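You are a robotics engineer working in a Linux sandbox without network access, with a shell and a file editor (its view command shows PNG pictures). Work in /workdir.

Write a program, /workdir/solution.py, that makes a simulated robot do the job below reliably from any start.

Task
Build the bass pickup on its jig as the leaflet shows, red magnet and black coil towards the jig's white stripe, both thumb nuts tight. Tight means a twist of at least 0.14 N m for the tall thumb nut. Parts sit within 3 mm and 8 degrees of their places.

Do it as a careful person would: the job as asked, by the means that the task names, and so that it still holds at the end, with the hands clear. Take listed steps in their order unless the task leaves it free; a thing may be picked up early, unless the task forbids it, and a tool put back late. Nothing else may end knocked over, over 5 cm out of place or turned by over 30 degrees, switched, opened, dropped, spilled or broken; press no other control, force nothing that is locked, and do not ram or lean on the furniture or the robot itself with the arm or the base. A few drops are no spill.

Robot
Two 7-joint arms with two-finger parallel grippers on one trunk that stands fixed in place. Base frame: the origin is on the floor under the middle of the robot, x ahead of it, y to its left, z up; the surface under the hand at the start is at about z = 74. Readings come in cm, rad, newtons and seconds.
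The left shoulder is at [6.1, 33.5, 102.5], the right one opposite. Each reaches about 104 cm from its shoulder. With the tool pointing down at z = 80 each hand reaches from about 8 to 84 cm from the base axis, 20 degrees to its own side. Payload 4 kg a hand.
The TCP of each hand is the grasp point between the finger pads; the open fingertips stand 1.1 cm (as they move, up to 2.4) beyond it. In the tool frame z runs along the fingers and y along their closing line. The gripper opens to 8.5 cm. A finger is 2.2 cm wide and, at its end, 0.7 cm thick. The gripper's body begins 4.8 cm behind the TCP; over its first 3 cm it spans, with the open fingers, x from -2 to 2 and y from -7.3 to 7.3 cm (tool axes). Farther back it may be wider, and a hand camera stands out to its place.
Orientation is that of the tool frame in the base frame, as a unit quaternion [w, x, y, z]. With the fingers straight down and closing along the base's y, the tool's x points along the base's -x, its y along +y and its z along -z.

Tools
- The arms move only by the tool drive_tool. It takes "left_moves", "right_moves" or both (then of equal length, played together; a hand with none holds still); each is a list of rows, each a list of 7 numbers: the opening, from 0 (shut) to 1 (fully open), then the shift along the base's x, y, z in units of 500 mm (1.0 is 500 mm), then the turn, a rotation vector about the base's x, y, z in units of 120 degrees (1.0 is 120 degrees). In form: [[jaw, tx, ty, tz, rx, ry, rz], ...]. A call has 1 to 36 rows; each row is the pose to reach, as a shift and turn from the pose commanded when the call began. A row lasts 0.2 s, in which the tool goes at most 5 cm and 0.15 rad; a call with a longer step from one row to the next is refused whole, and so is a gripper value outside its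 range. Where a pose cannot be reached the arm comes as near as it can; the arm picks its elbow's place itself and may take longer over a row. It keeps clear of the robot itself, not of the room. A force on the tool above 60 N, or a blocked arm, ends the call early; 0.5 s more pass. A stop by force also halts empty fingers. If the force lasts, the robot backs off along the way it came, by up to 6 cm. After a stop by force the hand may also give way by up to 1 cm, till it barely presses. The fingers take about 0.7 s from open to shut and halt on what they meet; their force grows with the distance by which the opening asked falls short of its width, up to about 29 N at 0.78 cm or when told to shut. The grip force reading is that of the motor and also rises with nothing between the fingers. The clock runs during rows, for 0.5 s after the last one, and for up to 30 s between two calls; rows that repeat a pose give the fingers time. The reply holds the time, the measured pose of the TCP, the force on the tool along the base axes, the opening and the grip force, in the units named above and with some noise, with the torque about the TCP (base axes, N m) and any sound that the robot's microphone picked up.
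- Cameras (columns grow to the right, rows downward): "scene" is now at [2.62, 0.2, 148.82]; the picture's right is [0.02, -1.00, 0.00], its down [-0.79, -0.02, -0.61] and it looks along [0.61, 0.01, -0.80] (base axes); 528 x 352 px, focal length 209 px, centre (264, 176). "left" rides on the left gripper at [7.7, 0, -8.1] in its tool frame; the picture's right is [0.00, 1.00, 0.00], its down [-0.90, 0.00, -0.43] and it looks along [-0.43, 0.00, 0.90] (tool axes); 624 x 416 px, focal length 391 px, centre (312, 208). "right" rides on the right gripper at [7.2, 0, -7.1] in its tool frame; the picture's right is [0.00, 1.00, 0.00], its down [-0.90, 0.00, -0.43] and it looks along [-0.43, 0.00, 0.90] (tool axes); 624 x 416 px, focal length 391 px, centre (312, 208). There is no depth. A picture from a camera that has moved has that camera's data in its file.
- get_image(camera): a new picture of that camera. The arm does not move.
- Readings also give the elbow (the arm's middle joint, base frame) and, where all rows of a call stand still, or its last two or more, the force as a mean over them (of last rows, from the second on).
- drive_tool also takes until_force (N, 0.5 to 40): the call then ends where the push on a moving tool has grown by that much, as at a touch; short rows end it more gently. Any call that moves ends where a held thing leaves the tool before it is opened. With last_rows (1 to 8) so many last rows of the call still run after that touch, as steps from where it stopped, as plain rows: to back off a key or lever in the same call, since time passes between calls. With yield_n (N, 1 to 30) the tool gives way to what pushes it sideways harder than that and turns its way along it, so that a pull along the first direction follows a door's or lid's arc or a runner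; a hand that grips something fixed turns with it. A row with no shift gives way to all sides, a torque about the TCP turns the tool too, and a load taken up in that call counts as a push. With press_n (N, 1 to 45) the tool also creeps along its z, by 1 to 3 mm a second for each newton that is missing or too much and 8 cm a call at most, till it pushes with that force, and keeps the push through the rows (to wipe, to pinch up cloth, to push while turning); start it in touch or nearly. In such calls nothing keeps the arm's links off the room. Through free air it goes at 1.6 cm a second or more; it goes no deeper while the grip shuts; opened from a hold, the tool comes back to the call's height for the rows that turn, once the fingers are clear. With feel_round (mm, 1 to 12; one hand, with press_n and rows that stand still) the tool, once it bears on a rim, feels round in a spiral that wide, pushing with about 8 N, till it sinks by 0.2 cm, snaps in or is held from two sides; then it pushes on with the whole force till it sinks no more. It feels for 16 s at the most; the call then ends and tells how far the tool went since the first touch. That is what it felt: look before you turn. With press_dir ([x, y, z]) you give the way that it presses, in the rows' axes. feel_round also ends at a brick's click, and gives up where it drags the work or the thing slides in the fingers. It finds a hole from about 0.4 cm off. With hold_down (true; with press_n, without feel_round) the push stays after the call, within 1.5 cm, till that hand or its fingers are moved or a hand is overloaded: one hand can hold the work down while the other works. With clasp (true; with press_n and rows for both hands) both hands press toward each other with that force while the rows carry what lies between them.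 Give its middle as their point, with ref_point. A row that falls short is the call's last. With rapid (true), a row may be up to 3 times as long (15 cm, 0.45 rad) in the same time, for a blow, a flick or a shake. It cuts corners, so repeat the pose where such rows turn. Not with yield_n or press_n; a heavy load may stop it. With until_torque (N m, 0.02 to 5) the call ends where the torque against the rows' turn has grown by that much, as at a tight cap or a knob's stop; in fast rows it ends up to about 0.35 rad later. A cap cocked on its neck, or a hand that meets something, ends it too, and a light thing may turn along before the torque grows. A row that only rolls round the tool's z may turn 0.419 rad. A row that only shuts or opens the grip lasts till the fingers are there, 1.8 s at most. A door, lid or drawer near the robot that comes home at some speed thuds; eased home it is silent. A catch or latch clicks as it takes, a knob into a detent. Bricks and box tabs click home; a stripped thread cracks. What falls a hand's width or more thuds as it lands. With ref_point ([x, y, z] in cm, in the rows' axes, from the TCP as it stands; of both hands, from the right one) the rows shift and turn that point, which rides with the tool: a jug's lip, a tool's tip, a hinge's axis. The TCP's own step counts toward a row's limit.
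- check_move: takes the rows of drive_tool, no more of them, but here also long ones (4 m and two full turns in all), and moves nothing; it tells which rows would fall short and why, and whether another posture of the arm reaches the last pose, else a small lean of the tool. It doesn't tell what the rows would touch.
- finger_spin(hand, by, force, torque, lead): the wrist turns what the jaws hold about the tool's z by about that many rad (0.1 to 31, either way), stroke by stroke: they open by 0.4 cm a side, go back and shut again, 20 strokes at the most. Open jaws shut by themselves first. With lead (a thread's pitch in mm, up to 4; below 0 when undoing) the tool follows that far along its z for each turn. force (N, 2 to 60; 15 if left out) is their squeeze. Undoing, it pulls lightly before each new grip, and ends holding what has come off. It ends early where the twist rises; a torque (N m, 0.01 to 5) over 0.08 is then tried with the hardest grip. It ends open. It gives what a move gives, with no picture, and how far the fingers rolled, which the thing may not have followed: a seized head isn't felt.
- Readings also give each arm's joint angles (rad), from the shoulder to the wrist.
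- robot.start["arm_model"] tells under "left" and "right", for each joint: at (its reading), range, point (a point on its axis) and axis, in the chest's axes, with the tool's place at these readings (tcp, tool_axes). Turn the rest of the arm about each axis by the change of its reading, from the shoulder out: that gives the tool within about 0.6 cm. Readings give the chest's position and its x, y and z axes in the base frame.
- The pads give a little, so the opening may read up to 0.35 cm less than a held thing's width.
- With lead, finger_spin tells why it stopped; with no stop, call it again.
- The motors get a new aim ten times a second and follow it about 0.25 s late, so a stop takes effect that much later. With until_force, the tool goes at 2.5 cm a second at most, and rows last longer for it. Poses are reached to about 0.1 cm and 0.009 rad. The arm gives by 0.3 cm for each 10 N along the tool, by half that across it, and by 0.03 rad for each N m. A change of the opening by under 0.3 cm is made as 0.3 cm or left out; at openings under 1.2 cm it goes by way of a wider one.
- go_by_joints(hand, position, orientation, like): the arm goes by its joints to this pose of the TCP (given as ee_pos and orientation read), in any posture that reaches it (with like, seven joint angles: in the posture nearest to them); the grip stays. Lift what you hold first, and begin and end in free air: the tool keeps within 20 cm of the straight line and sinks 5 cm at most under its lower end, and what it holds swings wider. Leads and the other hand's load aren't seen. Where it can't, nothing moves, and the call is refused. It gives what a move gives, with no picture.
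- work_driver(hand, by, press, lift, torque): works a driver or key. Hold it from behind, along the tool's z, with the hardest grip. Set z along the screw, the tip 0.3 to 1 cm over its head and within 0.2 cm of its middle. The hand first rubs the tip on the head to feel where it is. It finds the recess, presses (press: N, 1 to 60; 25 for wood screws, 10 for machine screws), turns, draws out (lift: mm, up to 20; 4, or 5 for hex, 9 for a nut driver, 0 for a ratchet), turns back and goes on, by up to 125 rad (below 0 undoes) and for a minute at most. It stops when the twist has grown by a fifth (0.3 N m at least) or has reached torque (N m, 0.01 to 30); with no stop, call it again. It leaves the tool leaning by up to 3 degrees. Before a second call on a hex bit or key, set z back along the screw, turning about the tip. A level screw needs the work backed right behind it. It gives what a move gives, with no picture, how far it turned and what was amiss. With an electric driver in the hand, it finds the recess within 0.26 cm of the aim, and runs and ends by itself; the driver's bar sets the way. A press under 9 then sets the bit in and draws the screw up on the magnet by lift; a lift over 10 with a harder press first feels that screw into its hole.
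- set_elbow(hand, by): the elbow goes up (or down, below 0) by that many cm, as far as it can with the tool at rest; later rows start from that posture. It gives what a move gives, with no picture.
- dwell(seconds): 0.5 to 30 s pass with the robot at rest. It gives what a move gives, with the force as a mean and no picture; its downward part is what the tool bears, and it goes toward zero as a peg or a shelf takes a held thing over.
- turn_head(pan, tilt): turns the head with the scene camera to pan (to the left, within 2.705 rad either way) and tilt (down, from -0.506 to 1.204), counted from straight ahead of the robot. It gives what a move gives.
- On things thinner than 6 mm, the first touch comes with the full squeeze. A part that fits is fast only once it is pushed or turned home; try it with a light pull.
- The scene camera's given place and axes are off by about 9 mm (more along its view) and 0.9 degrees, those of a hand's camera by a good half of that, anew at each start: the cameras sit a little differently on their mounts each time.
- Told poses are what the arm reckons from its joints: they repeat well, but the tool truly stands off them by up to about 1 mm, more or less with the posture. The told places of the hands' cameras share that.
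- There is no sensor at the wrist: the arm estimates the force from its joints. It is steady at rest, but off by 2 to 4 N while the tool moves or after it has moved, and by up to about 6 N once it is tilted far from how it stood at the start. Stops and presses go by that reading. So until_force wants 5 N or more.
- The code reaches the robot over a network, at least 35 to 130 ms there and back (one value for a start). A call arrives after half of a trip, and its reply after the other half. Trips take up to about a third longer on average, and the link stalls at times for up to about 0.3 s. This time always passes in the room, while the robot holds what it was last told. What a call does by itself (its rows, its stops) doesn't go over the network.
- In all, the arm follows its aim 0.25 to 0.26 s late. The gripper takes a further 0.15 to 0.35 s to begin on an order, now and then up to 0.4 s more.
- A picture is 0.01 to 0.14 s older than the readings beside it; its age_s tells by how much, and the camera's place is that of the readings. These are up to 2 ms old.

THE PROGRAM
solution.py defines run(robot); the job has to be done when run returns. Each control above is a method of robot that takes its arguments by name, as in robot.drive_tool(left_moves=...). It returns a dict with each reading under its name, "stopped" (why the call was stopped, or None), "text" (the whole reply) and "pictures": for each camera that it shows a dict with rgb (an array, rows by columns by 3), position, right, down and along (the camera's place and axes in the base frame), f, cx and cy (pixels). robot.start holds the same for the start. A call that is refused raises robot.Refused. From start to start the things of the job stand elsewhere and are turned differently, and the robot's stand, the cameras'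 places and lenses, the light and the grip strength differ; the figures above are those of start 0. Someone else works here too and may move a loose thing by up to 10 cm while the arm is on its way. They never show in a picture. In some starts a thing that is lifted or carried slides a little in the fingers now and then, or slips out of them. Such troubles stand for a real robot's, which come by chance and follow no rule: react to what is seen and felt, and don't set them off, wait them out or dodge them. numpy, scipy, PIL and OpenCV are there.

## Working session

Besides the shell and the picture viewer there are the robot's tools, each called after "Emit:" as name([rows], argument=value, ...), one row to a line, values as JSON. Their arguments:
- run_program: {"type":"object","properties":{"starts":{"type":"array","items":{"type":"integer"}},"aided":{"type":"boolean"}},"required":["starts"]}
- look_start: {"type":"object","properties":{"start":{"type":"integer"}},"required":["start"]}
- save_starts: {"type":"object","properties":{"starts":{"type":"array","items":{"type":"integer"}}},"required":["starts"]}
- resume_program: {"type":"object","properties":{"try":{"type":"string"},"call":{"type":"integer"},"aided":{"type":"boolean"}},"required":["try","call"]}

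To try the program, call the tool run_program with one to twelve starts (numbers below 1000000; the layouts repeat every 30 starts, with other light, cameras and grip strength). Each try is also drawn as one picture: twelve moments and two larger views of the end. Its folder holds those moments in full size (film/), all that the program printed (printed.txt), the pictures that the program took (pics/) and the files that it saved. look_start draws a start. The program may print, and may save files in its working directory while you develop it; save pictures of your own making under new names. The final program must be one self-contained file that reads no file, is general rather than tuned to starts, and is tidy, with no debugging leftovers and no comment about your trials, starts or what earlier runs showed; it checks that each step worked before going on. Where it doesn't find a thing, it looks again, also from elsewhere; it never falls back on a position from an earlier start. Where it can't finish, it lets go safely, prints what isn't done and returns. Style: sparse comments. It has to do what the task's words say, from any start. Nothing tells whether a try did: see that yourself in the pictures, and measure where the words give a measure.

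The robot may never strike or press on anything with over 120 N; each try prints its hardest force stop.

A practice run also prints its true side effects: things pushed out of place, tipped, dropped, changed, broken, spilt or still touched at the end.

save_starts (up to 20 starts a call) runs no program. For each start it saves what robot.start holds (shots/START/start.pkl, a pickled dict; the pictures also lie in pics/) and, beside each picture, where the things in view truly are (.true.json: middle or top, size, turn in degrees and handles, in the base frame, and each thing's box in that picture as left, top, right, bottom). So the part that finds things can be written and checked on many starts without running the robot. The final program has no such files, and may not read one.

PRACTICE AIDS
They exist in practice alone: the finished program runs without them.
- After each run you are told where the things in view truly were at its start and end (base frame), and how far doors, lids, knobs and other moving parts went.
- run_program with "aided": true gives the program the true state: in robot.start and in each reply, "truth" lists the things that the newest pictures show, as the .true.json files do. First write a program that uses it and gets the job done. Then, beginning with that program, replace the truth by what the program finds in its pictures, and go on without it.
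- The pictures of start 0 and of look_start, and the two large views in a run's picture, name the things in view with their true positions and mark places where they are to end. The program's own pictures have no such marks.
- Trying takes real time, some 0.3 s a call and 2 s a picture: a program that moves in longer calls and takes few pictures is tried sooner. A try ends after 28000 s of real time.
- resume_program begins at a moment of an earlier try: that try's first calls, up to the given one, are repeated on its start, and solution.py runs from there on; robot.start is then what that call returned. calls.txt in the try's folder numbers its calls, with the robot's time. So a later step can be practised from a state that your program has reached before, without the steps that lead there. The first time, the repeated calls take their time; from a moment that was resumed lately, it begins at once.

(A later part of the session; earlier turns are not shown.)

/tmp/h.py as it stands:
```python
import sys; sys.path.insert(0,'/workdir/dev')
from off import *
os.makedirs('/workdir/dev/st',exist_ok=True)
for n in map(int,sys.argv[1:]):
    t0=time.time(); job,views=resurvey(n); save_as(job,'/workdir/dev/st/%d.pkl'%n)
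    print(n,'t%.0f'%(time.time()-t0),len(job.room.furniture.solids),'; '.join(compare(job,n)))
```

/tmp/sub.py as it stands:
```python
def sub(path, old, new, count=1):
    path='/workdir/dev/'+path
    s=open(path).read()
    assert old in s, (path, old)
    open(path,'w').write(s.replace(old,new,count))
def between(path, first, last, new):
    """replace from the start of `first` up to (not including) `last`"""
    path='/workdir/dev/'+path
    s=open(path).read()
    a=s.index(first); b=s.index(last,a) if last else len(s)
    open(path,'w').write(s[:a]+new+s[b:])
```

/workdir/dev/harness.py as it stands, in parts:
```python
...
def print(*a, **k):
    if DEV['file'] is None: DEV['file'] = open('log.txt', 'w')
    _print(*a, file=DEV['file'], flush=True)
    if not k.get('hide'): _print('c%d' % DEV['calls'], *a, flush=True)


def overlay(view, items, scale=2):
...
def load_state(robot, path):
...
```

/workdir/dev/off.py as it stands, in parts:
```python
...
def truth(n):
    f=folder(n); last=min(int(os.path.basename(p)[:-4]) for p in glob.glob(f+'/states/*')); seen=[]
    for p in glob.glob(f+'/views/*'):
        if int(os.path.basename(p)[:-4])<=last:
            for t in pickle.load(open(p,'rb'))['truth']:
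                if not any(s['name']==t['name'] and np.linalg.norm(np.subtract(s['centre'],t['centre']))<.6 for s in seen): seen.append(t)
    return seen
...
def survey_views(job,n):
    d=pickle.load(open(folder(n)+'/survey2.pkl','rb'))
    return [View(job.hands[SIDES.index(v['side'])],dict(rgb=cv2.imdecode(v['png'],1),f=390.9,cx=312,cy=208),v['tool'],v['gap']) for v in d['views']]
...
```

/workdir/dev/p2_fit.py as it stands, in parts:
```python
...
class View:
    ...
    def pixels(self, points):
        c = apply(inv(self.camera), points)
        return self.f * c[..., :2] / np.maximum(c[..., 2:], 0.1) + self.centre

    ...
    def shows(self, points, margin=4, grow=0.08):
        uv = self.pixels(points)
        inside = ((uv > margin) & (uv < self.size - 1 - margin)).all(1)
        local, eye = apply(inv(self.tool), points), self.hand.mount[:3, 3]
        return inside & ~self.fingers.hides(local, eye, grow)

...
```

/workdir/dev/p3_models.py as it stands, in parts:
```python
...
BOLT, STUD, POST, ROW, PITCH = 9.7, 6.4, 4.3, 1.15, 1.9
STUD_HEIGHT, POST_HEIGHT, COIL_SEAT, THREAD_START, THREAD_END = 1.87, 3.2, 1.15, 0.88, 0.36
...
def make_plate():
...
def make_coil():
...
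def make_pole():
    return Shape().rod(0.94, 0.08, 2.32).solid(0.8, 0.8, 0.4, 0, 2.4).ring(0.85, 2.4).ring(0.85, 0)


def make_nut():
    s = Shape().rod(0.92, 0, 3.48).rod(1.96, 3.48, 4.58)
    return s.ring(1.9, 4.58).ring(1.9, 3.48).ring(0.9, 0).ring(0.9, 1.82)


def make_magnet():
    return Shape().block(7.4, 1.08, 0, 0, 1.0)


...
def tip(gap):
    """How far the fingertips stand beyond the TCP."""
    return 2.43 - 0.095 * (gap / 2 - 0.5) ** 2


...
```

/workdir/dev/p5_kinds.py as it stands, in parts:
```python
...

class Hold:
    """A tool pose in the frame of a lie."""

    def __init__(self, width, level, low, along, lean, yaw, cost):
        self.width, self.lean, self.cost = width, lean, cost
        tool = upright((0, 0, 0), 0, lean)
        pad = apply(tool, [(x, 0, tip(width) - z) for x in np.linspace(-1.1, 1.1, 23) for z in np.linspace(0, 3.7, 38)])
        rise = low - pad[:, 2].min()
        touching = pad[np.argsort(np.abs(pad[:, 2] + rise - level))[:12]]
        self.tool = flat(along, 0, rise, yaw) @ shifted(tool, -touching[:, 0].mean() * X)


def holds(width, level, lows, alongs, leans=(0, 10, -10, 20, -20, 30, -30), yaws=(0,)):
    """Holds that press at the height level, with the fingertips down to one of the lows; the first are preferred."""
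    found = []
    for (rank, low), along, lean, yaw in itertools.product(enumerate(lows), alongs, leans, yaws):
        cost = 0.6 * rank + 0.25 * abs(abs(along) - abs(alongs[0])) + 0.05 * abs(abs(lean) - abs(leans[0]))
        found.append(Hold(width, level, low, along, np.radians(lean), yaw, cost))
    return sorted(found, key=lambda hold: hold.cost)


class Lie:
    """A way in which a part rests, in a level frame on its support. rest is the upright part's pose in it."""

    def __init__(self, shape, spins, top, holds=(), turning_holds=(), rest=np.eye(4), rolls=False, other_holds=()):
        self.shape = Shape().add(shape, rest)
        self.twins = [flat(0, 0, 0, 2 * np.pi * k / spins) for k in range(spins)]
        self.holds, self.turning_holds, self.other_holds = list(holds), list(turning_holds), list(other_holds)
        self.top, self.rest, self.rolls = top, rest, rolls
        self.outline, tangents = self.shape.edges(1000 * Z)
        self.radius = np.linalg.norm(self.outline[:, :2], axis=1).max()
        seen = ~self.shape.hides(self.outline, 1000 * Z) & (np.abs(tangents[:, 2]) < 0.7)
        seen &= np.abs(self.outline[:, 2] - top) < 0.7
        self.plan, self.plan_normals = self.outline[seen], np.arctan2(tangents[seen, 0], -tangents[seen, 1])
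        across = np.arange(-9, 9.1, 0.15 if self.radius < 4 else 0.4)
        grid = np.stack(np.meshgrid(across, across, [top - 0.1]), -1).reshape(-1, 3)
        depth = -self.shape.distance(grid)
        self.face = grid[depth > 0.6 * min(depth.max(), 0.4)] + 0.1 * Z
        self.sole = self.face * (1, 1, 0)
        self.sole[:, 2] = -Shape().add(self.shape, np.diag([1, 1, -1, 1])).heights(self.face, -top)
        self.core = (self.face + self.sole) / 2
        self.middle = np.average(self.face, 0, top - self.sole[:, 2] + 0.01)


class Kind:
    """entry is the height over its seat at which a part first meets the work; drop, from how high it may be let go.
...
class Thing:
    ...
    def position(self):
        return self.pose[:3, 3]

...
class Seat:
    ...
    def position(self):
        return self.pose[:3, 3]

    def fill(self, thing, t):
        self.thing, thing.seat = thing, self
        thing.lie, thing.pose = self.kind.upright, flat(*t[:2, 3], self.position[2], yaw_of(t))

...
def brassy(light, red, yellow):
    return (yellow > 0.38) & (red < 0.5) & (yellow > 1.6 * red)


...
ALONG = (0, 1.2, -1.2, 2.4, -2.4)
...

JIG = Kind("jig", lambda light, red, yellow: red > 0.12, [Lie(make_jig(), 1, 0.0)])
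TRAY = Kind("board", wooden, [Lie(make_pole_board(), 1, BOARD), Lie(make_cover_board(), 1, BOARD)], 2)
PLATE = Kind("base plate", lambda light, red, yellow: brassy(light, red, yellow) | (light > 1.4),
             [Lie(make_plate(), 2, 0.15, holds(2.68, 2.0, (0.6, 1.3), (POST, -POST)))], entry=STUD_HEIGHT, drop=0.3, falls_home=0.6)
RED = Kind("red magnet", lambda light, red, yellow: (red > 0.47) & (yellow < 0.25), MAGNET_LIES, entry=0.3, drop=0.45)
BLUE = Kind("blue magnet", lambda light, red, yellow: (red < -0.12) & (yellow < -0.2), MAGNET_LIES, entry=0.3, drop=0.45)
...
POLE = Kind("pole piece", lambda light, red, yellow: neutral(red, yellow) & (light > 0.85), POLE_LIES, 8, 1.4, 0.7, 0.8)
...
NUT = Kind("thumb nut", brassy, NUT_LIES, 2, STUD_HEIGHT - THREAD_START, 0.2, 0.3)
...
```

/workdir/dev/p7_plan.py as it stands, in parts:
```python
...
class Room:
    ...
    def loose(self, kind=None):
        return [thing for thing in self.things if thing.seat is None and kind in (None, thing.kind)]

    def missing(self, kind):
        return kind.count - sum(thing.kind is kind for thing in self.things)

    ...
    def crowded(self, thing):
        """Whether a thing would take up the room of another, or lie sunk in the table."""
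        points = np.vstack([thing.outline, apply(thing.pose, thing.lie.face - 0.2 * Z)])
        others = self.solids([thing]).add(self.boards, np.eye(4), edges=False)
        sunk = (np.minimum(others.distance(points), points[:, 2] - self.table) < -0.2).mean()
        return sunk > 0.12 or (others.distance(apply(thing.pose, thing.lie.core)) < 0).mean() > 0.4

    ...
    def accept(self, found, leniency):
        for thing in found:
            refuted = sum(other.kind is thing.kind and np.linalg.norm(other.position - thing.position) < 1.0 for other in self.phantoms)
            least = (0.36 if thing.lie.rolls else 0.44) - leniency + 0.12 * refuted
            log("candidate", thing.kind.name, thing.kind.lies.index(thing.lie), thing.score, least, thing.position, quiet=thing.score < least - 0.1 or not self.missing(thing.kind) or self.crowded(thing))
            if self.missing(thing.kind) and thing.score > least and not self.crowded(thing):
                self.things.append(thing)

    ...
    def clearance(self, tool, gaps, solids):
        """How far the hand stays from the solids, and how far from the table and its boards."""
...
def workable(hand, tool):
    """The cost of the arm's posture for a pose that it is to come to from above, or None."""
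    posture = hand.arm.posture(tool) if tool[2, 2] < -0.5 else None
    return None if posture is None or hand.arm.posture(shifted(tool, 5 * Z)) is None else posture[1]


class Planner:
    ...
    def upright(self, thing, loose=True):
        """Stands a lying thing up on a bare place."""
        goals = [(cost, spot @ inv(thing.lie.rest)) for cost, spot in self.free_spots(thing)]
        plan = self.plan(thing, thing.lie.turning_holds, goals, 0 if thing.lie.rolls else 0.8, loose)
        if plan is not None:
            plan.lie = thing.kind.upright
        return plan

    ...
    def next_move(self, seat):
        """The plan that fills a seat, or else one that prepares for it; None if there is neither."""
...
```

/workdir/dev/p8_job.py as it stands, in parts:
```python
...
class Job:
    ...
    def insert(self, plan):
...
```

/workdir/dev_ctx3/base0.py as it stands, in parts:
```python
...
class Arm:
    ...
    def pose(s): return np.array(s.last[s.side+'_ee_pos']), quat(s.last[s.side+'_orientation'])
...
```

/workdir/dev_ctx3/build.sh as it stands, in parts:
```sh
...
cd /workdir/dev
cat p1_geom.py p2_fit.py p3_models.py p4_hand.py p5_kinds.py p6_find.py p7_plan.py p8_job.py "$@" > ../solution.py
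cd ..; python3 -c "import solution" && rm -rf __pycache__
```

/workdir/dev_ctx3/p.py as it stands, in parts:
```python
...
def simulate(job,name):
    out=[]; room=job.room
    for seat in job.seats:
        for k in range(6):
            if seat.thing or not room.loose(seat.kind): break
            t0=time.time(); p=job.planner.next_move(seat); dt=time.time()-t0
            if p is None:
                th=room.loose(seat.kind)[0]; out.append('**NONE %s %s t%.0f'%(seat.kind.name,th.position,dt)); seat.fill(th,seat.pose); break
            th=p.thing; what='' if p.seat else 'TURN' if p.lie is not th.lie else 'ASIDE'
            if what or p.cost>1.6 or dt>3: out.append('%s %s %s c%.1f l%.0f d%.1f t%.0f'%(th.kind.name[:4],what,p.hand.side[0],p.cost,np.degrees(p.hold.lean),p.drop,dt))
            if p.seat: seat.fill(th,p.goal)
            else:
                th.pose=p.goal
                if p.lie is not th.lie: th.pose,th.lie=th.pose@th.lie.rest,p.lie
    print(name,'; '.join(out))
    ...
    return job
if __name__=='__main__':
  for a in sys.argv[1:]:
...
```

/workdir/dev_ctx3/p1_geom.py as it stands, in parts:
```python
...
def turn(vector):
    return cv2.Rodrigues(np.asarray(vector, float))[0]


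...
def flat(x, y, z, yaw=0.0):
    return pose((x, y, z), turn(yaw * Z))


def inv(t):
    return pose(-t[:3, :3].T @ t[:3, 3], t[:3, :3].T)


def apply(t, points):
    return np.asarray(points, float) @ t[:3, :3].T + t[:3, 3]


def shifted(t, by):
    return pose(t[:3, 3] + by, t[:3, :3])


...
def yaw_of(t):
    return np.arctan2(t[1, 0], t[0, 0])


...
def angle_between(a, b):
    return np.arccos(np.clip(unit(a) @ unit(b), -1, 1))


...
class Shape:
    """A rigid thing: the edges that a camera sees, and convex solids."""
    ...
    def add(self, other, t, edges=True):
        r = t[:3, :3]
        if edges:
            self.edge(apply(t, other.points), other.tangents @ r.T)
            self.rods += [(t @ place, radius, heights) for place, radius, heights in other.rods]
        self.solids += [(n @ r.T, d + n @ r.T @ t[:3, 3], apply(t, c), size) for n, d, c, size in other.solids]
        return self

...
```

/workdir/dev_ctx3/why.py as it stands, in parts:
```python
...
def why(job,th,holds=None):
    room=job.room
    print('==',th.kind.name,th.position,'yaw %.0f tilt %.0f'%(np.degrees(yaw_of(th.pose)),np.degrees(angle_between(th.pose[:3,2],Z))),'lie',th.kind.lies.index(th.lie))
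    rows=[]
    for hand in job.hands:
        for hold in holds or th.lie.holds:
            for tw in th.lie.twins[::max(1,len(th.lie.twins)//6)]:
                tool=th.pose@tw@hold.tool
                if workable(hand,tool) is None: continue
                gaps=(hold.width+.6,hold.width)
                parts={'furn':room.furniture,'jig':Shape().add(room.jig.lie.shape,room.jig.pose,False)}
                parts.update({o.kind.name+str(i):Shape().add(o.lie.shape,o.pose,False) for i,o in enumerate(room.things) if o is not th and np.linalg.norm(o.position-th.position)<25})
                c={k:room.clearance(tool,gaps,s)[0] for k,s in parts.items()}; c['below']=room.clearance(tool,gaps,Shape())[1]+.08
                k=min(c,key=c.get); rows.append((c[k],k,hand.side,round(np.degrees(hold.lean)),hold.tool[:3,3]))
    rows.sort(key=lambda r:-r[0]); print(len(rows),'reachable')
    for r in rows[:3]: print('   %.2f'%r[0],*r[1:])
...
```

```bash
cd /workdir/dev; cat > /tmp/k.py <<'E'
import sys; sys.path.insert(0,'/workdir/dev')
from off import *
rows=[]
for n,p in [(16,[74.5, -25.8,74]),(27,[68.2,-51.1,74])]:
    job=load_state(None,'/workdir/dev/st/%d.pkl'%n); room=job.room; views=survey_views(job,n); p=np.array(p)
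    print([(t.position.round(1),round(t.score,2)) for t in room.loose(POLE)]); print([t['centre'] for t in truth(n) if t['name']=='pole piece'])
    th=min(room.things,key=lambda t:np.linalg.norm(t.position-p)); ims=[]
    for v in views:
        if v.shows(p[None],20)[0]:
            u=v.pixels(p+.8*Z); im=cv2.getRectSubPix(overlay(v,[(th.lie.shape,th.pose)],4),(250,250),tuple(map(float,u*4+2))); ims.append(im)
    ims=(ims+[np.zeros((250,250,3),np.uint8)]*8)[:5]; rows.append(np.hstack(ims))
cv2.imwrite('/tmp/m.png',np.vstack(rows)[:,:,::-1])
E
timeout 500 python3 /tmp/k.py
```

```text
c55 [(array([ 74.5, -25.8,  73.9]), np.float64(0.69)), (array([ 72.6, -18.1,  73.9]), np.float64(0.63)), (array([ 61.9, -31.2,  74.8]), np.float64(0.6)), (array([ 69.7, -25.6,  74.7]), np.float64(0.6)), (array([ 66.1, -41.9,  74. ]), np.float64(0.59)), (array([63.1, -6. , 73.9]), np.float64(0.58)), (array([46.8, -4. , 73.9]), np.float64(0.54)), (array([ 74.5, -25.8,  73.9]), np.float64(0.69))]
c55 [[54.7, -17.7, 74.5], [69.7, -25.6, 76.0], [46.8, -4.0, 75.2], [63.1, -6.0, 75.2], [66.1, -41.9, 75.2], [74.6, -25.8, 75.2], [61.9, -31.2, 76.0], [72.6, -18.1, 75.2]]
c55 [(array([ 68.2, -51.1,  74. ]), np.float64(0.63)), (array([ 78.2, -26.3,  74. ]), np.float64(0.62)), (array([ 66.3, -45.7,  74.7]), np.float64(0.61)), (array([ 81.8, -41.1,  74. ]), np.float64(0.56)), (array([ 64.3, -53. ,  74. ]), np.float64(0.56)), (array([ 54.3, -24.7,  74. ]), np.float64(0.54)), (array([ 45.1, -22.6,  74. ]), np.float64(0.51)), (array([ 68.2, -51.1,  74. ]), np.float64(0.63))]
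c55 [[54.3, -24.8, 75.2], [45.1, -22.6, 75.2], [78.0, -26.2, 75.2], [44.2, -32.4, 75.2], [81.8, -41.0, 75.2], [64.3, -52.9, 75.2], [66.3, -45.6, 76.0], [68.2, -51.0, 75.2]]
```

```bash
cd /workdir/dev; python3 - <<'E'
import sys; sys.path.insert(0,'/tmp')
from sub import *
sub('p7_plan.py','''            if self.missing(thing.kind) and thing.score > least and not self.crowded(thing):''','''            if self.missing(thing.kind) and thing.score > least and thing not in self.things and not self.crowded(thing):''')
between('p5_kinds.py','class Hold:','class Lie:','''class Hold:
    """A tool pose in the frame of a lie."""

    def __init__(self, width, level, low, at, lean, yaw, cost):
        self.width, self.lean, self.cost = width, lean, cost
        tool = upright((0, 0, 0), 0, lean)
        pad = apply(tool, np.mgrid[-1.1:1.11:0.1, 0:1, 0:3.75:0.1].reshape(3, -1).T * (1, 1, -1) + tip(width) * Z)
        rise = low - pad[:, 2].min()
        touching = pad[np.argsort(np.abs(pad[:, 2] + rise - level))[:12]]
        self.tool = flat(*at, rise, yaw) @ shifted(tool, -touching[:, 0].mean() * X)


def holds(width, level, lows, alongs, leans=(0, 10, -10, 20, -20, 30, -30), yaws=(0,), across=0.0, cost=0.0):
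    """Holds that press at the height level, with the fingertips down to one of the lows; the first are preferred."""
    found = []
    for (rank, low), along, lean, yaw in itertools.product(enumerate(lows), alongs, leans, yaws):
        own = 0.6 * rank + 0.25 * abs(abs(along) - abs(alongs[0])) + 0.05 * abs(abs(lean) - abs(leans[0]))
        found.append(Hold(width, level, low, (along, across), np.radians(lean), np.radians(yaw), cost + own))
    return sorted(found, key=lambda hold: hold.cost)


''')
between('p5_kinds.py','ALONG = ','JIG = Kind','''ALONG, STEEP = (0, 1.2, -1.2, 2.4, -2.4), (40, -40, 50, -50)
PLATE_LIES = [Lie(make_plate(), 2, 0.15, [
    hold for side in (1, -1) for way, cost in ((15, 0), (35, 0.5), (-5, 0.5))
    for hold in holds(0.38, 1.9, (0.6, 1.2), (POST,), (0, 10, -10, 20, -20), (side * way + 90, side * way - 90), side * ROW, cost)])]
MAGNET_LIES = [Lie(make_magnet(), 2, 1.0, holds(1.08, 0.8, (0.4, 0.2, 0.55), ALONG),
                   other_holds=holds(7.4, 0.7, (0.2, 0.5), (0,), yaws=(90,), cost=1.5) + holds(1.08, 0.7, (0.2,), ALONG, STEEP, cost=2)),
               Lie(make_magnet(), 2, 1.08, holds(1.0, 0.8, (0.4, 0.2, 0.55), ALONG),
                   holds(7.4, 0.6, (0.12,), (0,), (-50, -54), (-90,)), pose((0, 0.5, 0.54), turn(np.pi / 2 * X)),
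                   other_holds=holds(7.4, 0.7, (0.2, 0.5), (0,), yaws=(90,), cost=1.5))]
COIL_LIES = [Lie(make_coil(), 2, 1.4, holds(2.15, 1.1, (0.5, 0.8), ALONG), other_holds=holds(2.15, 0.9, (0.3,), ALONG, STEEP, cost=2))]
POLE_LIES = [Lie(make_pole(), 24, 2.4, holds(0.94, 2.1, (1.5,), (0,), (0, 10, -10, 20, -20)),
                 other_holds=holds(0.94, 1.9, (1.2,), (0,), (30, 40, -30), cost=1.5)),
             Lie(make_pole(), 2, 0.6, holds(0.94, 0.47, (0.12,), (0, 0.6, -0.6)),
                 holds(0.94, 0.47, (0.1,), (0.55,), (-48, -52)), pose((-1.2, 0, 0.47), turn(np.pi / 2 * Y)), True,
                 holds(2.4, 0.47, (0.15, 0.4), (0,), yaws=(90,), cost=1.0) + holds(0.94, 0.47, (0.12,), (0, 0.6, -0.6), STEEP, cost=2))]
NUT_LIES = [Lie(make_nut(), 24, 4.58, holds(1.96, 4.1, (3.5,), (0,), (0,)),
                other_holds=holds(1.96, 4.0, (3.2,), (0,), (15, 30), cost=1.0)),
            Lie(make_nut(), 1, 0.9, holds(1.96, 1.05, (0.25, 0.6), (1.7, 2.3), yaws=(0, 180)),
                holds(1.96, 1.05, (0.2,), (1.7,), (-44, -50, -38)), pose((-2.3, 0, 0.455), turn(1.422 * Y)), True,
                holds(1.96, 1.05, (0.25,), (1.7,), STEEP, (0, 180), cost=2))]

''')
between('p5_kinds.py','PLATE = Kind','RED = Kind','''PLATE = Kind("base plate", lambda light, red, yellow: brassy(light, red, yellow) | (light > 1.4), PLATE_LIES,
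             entry=STUD_HEIGHT, drop=0.3, falls_home=0.6)
''')
E
cat > sim.py <<'E'
import sys; sys.path.insert(0,'/workdir/dev')
from off import *
def state(n):
    job=load_state(None,'/workdir/dev/st/%d.pkl'%n)
    if n in (1,16): job.room.loose(RED)[0].lie=MAGNET_LIES[1]
    return job
def simulate(job,name):
    out=[]; room=job.room; T=time.time()
    for seat in job.seats:
        for k in range(6):
            if seat.thing or not room.loose(seat.kind): break
            t0=time.time(); p=job.planner.next_move(seat); dt=time.time()-t0
            if p is None:
                th=room.loose(seat.kind)[0]; out.append('**NONE %s %s t%.0f'%(seat.kind.name,th.position.round(1),dt)); seat.fill(th,seat.pose); break
            th=p.thing; what='' if p.seat else 'DRAG' if p.hold.width==0 else 'TURN' if p.lie is not th.lie else 'ASIDE'
            if (what and not (th.kind is NUT and p.cost<3 and what=='TURN')) or p.cost>2.2 or dt>5: out.append('%s %s %s c%.1f l%.0f w%.0f%s'%(th.kind.name[:4],what,p.hand.side[0],p.cost,np.degrees(p.hold.lean),p.hold.width,' t%.0f'%dt if dt>5 else ''))
            if p.seat: seat.fill(th,p.goal)
            else:
                th.pose=p.goal
                if p.lie is not th.lie: th.pose,th.lie=th.pose@th.lie.rest,p.lie
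        else:
            out.append('**LOOP'); seat.fill(th,seat.pose)
    print(name,'T%.0f'%(time.time()-T),'; '.join(out))
def why(job,th,holds=None):
    room=job.room
    print('==',th.kind.name,th.position,'yaw %.0f tilt %.0f'%(np.degrees(yaw_of(th.pose)),np.degrees(angle_between(th.pose[:3,2],Z))),'lie',th.kind.lies.index(th.lie))
    rows=[]
    for hand in job.hands:
        for hold in holds or th.lie.holds+th.lie.other_holds:
            for tw in th.lie.twins[::max(1,len(th.lie.twins)//6)]:
                tool=th.pose@tw@hold.tool
                if workable(hand,tool) is None: continue
                gaps=(min(8.5,hold.width+.6),hold.width)
                parts={'furn':room.furniture,'jig':Shape().add(room.jig.lie.shape,room.jig.pose,False)}
                parts.update({o.kind.name+str(i):Shape().add(o.lie.shape,o.pose,False) for i,o in enumerate(room.things) if o is not th and np.linalg.norm(o.position-th.position)<25})
                c={k:room.clearance(tool,gaps,s)[0] for k,s in parts.items()}; c['below']=room.clearance(tool,gaps,Shape())[1]+.08
                k=min(c,key=c.get); rows.append((c[k],k,hand.side,round(np.degrees(hold.lean)),hold.width,hold.tool[:3,3]))
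    rows.sort(key=lambda r:-r[0]); print(len(rows),'reachable')
    for r in rows[:3]: print('   %.2f'%r[0],*r[1:])
if __name__=='__main__':
    for a in sys.argv[1:]: simulate(state(int(a)) if a.isdigit() else load_state(None,a),a)
E
bash build.sh harness.py; export OMP_NUM_THREADS=1; (timeout 570 python3 /tmp/h.py 16 > /tmp/h1.txt 2>&1 &  timeout 570 python3 /tmp/h.py 27 > /tmp/h2.txt 2>&1; wait); cat /tmp/h1.txt /tmp/h2.txt
(timeout 500 python3 sim.py $(seq 0 14) > /tmp/s1.txt 2>&1 &  timeout 500 python3 sim.py $(seq 15 29) > /tmp/s2.txt 2>&1; wait); cat /tmp/s1.txt /tmp/s2.txt | cut -d' ' -f2-
```

```text
c55 16 t39 5 off red magnet [58.1, 29.6, 74.5] e0.06 t0/90 s0.64; MISS pole piece [54.7, -17.7, 74.5] t90; FALSE pole piece [53.3 -3.1 75.1] l1 s0.31
c55 27 t38 5 
0 T31 **NONE black coil [ 72.4 -10.3  74. ] t21; **NONE thumb nut [ 87.5 -27.5  74. ] t2
1 T59 red  ASIDE l c2.5 l0 w1 t6; red  ASIDE r c1.4 l0 w1 t7; red  ASIDE r c1.4 l0 w1 t8; red  ASIDE r c1.4 l0 w1 t8; red  ASIDE r c1.4 l0 w1 t7; red  ASIDE r c1.4 l0 w1 t7; **LOOP
2 T16 crea  r c2.3 l-10 w2 t8
3 T14 thum ASIDE r c1.3 l0 w2
4 T12 crea  l c2.8 l-20 w2
5 T40 
6 T10 pole TURN l c1.2 l-48 w1; thum ASIDE r c3.2 l-30 w2
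7 T20 crea  l c1.5 l0 w2 t6; **NONE thumb nut [ 67.3 -12.4  74. ] t7
8 T26 crea  r c1.4 l0 w2 t5; pole TURN r c0.9 l-48 w1; **NONE thumb nut [ 81.2 -39.5  74. ] t9; **NONE thumb nut [ 67.9 -12.2  74. ] t7
9 T8 pole TURN r c1.1 l-48 w1
10 T9 blue ASIDE r c4.5 l-20 w7; crea  r c2.6 l-30 w2
11 T10 thum ASIDE r c2.3 l-20 w2
12 T17 thum ASIDE r c1.0 l0 w2
13 T27 thum ASIDE r c2.0 l-20 w2
14 T11 thum ASIDE r c2.6 l-10 w2; thum ASIDE r c1.2 l0 w2
15 T13 thum ASIDE r c1.6 l0 w2; thum TURN r c2.8 l-38 w2
16 T69 pole ASIDE r c2.2 l0 w1 t8; red  ASIDE l c4.5 l30 w1 t12; red  ASIDE r c1.2 l0 w1; red  ASIDE r c1.2 l0 w1 t5; red  ASIDE r c1.2 l0 w1 t5; red  ASIDE r c1.2 l0 w1 t5; red  ASIDE r c1.2 l0 w1 t5; **LOOP; crea  l c1.9 l0 w2 t10; pole TURN r c0.6 l-48 w1
17 T21 **NONE cover [74.1 24.9 74.8] t1; thum ASIDE r c1.2 l0 w2
18 T20 thum ASIDE r c4.6 l-20 w2 t7
19 T16 thum TURN l c2.5 l-38 w2
20 T14 **NONE cream coil [ 71.6 -21.3  74.5] t0; thum ASIDE r c2.4 l-10 w2
21 T40 pole  r c0.1 l0 w1 t5; pole  r c0.1 l0 w1 t5; pole  r c0.1 l0 w1 t5; pole  r c0.4 l0 w1 t5; pole  r c0.8 l0 w1 t7; pole  r c0.9 l-10 w1 t5; pole TURN r c1.1 l-48 w1; thum ASIDE r c1.2 l0 w2
22 T21 
23 T11 pole TURN l c1.3 l-48 w1
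24 T16 blue ASIDE r c4.0 l-50 w1; **NONE black coil [ 82.9 -28.4  74.4] t0; crea  r c1.5 l0 w2 t5; pole TURN r c1.0 l-48 w1
25 T12 
26 T54 blac  r c2.2 l-10 w2 t8; pole  r c0.5 l0 w1 t6; pole  r c0.5 l0 w1 t6; **NONE thumb nut [ 78.9 -17.3  74.3] t2
27 T11 
28 T33 crea  r c2.5 l0 w2 t19; pole TURN r c1.6 l-48 w1; thum ASIDE r c2.7 l-10 w2 t7
29 T12 
```

```bash
cd /workdir/dev; cat > /tmp/w.py <<'E'
import sys; sys.path.insert(0,'/workdir/dev')
from sim import *
rows=[]
for n,x,y in [(0,72.4,-10.3),(0,87.5,-27.5),(7,67.3,-12.4),(8,81.2,-39.5),(8,67.9,-12.2),(17,74.1,24.9),(20,71.6,-21.3),(24,82.9,-28.4),(26,78.9,-17.3),(18,None,None)]:
    job=state(n); views=survey_views(job,n)
    if x is None: th=max(job.room.loose(NUT),key=lambda t:t.position[0])
    else: th=min(job.room.things,key=lambda t:np.linalg.norm(t.position[:2]-(x,y)))
    for s in job.seats:
        if s.kind is th.kind: break
        s.fill(job.room.loose(s.kind)[0],s.pose)
    print(n,end=' '); why(job,th)
    v=min(views,key=lambda v:np.linalg.norm(v.pixels(th.position)-(312,170)))
    rows.append(cv2.getRectSubPix(cv2.resize(v.rgb,None,fx=1.5,fy=1.5),(300,300),tuple(map(float,v.pixels(th.position+.8*Z)*1.5))))
cv2.imwrite('/tmp/m.png',np.vstack([np.hstack(rows[:5]),np.hstack(rows[5:])])[:,:,::-1])
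job=state(1); th=job.room.loose(RED)[0]; th.pose=flat(45,-33,74,0); why(job,th,th.lie.turning_holds)
h=th.lie.turning_holds[0]; print(h.tool)
for yaw in range(0,360,45):
    g=flat(45,-45,74,np.radians(yaw))@inv(th.lie.rest); t=g@h.tool
    print(yaw,t[:3,2],t[:3,3],workable(job.right,t),[job.room.clearance(shifted(t,d*Z),(7.8,7.4),Shape()) for d in (0,.8)])
E
timeout 500 python3 /tmp/w.py
```

```text
c57 0
c57 == black coil [ 72.43 -10.26  73.96] yaw 93 tilt 0 lie 0
c57 156 reachable
c57    -0.14 jig right -30 2.15 [2.84 0.   3.43]
c57    -0.14 jig right 30 2.15 [-2.84  0.    3.43]
c57    -0.15 jig right -20 2.15 [2.58 0.   3.43]
c57 0
c57 == thumb nut [ 87.52 -27.52  74.  ] yaw -50 tilt 0 lie 1
c57 4 reachable
c57    -3.11 furn right 40 1.96 [0.82 0.   2.8 ]
c57    -3.11 furn right -40 1.96 [0.82 0.   2.8 ]
c57    -3.41 furn right 50 1.96 [0.74 0.   2.64]
c54 7
c54 == thumb nut [ 67.31 -12.37  74.05] yaw 70 tilt 0 lie 1
c54 44 reachable
c54    -0.25 cover1 right 10 1.96 [ 2.75 -0.    3.16]
c54    -0.25 cover1 right -10 1.96 [2.75 0.   3.16]
c54    -0.25 cover1 right 10 1.96 [ 2.15 -0.    3.16]
c56 8
c56 == thumb nut [ 81.23 -39.55  73.99] yaw 80 tilt 0 lie 1
c56 0 reachable
c56 8
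c56 == thumb nut [ 67.94 -12.21  74.  ] yaw -142 tilt 0 lie 1
c56 42 reachable
c56    -0.31 jig right 10 1.96 [1.25 0.   3.16]
c56    -0.31 jig right -10 1.96 [1.25 0.   3.16]
c56    -0.50 cover1 right 10 1.96 [1.85 0.   3.16]
c54 17
c54 == cover [74.14 24.88 74.75] yaw 87 tilt 8 lie 0
c54 0 reachable
c56 20
c56 == cream coil [ 71.61 -21.28  74.47] yaw 100 tilt 26 lie 0
c56 0 reachable
c54 24
c54 == black coil [ 82.86 -28.37  74.42] yaw 87 tilt 13 lie 0
c54 0 reachable
c57 26
c57 == thumb nut [ 78.91 -17.29  74.35] yaw -84 tilt 11 lie 1
c57 0 reachable
c58 18
c58 == thumb nut [ 64.74 -27.94  74.14] yaw 149 tilt 10 lie 1
c58 88 reachable
c58    0.13 below left 30 1.96 [ 2.23 -0.    3.24]
c58    0.13 below left -30 1.96 [2.23 0.   3.24]
c58    0.13 below right 30 1.96 [ 2.23 -0.    3.24]
c55 == red magnet [ 45. -33.  74.] yaw 0 tilt 0 lie 1
c55 6 reachable
c55    0.24 below left -50 7.4 [ 0.   -0.31  1.9 ]
c55    0.24 below right -50 7.4 [ 0.   -0.31  1.9 ]
c55    0.24 below right -50 7.4 [ 0.   -0.31  1.9 ]
c55 [[-0.    1.   -0.    0.  ]
 [ 0.64  0.    0.77 -0.31]
 [ 0.77  0.   -0.64  1.9 ]
 [ 0.    0.    0.    1.  ]]
c55 0 [-0.   -0.64 -0.77] [ 45.   -43.64  74.81] 0.0 [(2.0, np.float64(-0.9711328758492925)), (2.0, np.float64(-0.17113287584929537))]
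c55 45 [ 0.45 -0.45 -0.77] [ 44.04 -44.04  74.81] None [(2.0, np.float64(-0.9711328758492925)), (2.0, np.float64(-0.17113287584929537))]
c55 90 [ 0.64 -0.   -0.77] [ 43.64 -45.    74.81] None [(2.0, np.float64(-0.9711328758492925)), (2.0, np.float64(-0.17113287584929537))]
c55 135 [ 0.45  0.45 -0.77] [ 44.04 -45.96  74.81] 0.052961358612270706 [(2.0, np.float64(-0.9711328758492925)), (2.0, np.float64(-0.17113287584929537))]
c55 180 [ 0.    0.64 -0.77] [ 45.   -46.36  74.81] 0.0 [(2.0, np.float64(-0.9711328758492925)), (2.0, np.float64(-0.17113287584929537))]
c55 225 [-0.45  0.45 -0.77] [ 45.96 -45.96  74.81] 0.0 [(2.0, np.float64(-0.9711328758492925)), (2.0, np.float64(-0.17113287584929537))]
c55 270 [-0.64  0.   -0.77] [ 46.36 -45.    74.81] 0.0 [(2.0, np.float64(-0.9711328758492925)), (2.0, np.float64(-0.7305086187497778))]
c55 315 [-0.45 -0.45 -0.77] [ 45.96 -44.04  74.81] 0.0 [(2.0, np.float64(-0.9711328758492925)), (2.0, np.float64(-0.7324885218901727))]
```

View /tmp/m.png

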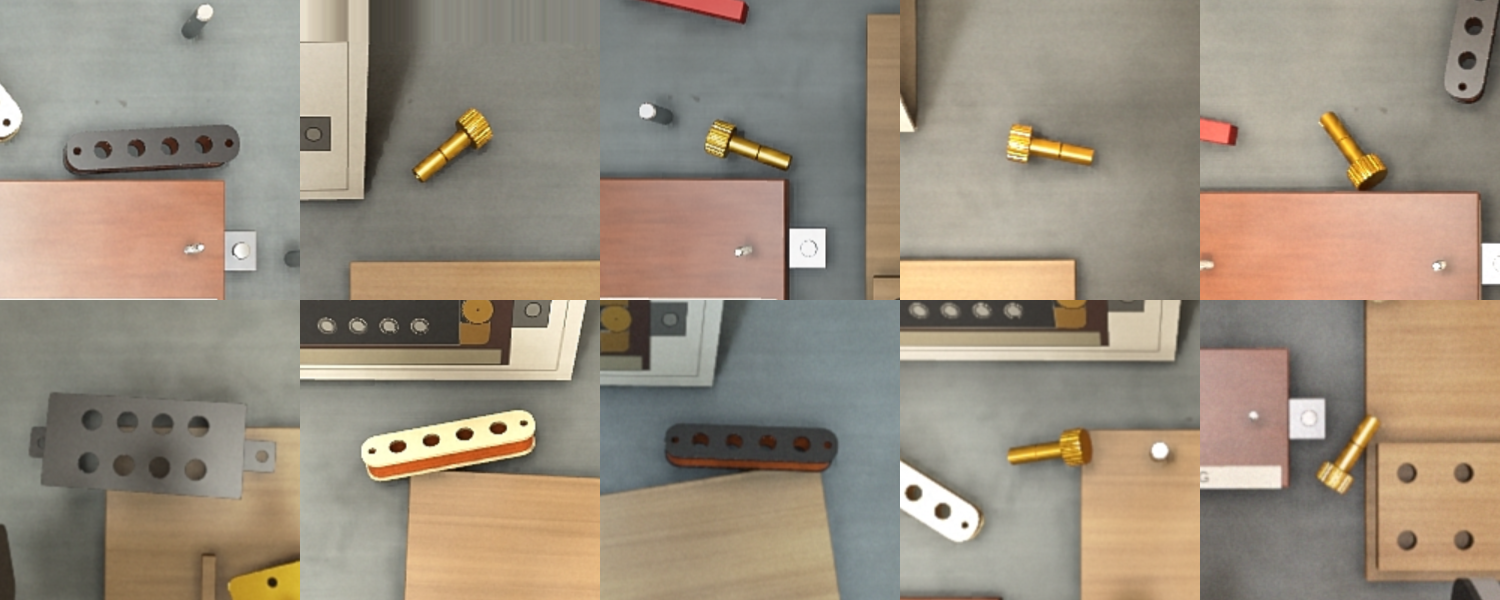

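```bash
cd /workdir/runs; grep -h gripped 021_start*/log.txt | awk '{print $4, $3, $5}' | sort -n | awk '{a[$1]=a[$1]" "$2"/"$3} END{for(k in a) print k":"a[k]}'; grep -h "slip \|pressed" 021_start*/log.txt | cut -c1-220; grep -c . 021_start3/calls.txt; sed -n 60,75p 021_start3/calls.txt | cut -c1-250
```

```text
5.00: 5.00/28.20 5.00/30.10
2.15: 2.12/29.60 2.12/30.00 2.15/28.70 2.15/28.80
1.96: 1.95/28.40 1.95/28.60 1.95/28.70 2.00/28.70 2.00/28.90
2.68: 2.67/28.90 2.68/23.70 2.68/23.90 2.68/29.60
1.08: 0.00/19.00 1.00/24.30 1.07/28.60 1.07/29.20 1.08/29.90 1.12/23.60 1.12/24.30 1.12/29.90
0.94: 0.92/30.20 0.93/28.50 0.93/28.70 0.95/28.50 0.95/28.60 0.95/28.60 0.95/28.80 0.95/28.90 0.95/29.40 0.95/29.40 0.95/29.70 0.95/29.80 0.95/29.80 0.95/29.90 0.95/30.00 0.95/30.20
c70 slip stopped in row 5 (left hand): the held thing left the tool; the commanded pose is now the measured one 0.00 [66.58 -1.69 80.95] 
c343 pressed cover 0.22 True [0.50 1.10 -1.60] 
c96 pressed red magnet -0.61 False [-1.20 -0.80 -1.10] 
c200 pressed pole piece 0.10 True [0.20 -0.40 0.70] 
c239 pressed pole piece 0.09 True [-0.30 0.50 -0.10] 
c62 slip None 0.40 [56.53 -1.58 81.78] 
c109 pressed red magnet -0.57 False [-0.30 -1.20 0.50] 
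c227 slip stopped in row 17 (left hand): the held thing left the tool; the commanded pose is now the measured one 0.00 [51.98  5.44 92.97] 
470
60 147.5 s get_image
61 148.9 s drive_tool
62 149.0 s get_image
63 152.7 s drive_tool
64 154.0 s drive_tool
65 155.8 s drive_tool
66 162.6 s drive_tool
67 173.6 s go_by_joints
68 178.0 s drive_tool
69 178.1 s get_image
70 180.7 s drive_tool
71 180.8 s get_image
72 186.5 s drive_tool
73 188.3 s drive_tool
74 190.3 s drive_tool
75 192.3 s drive_tool
```

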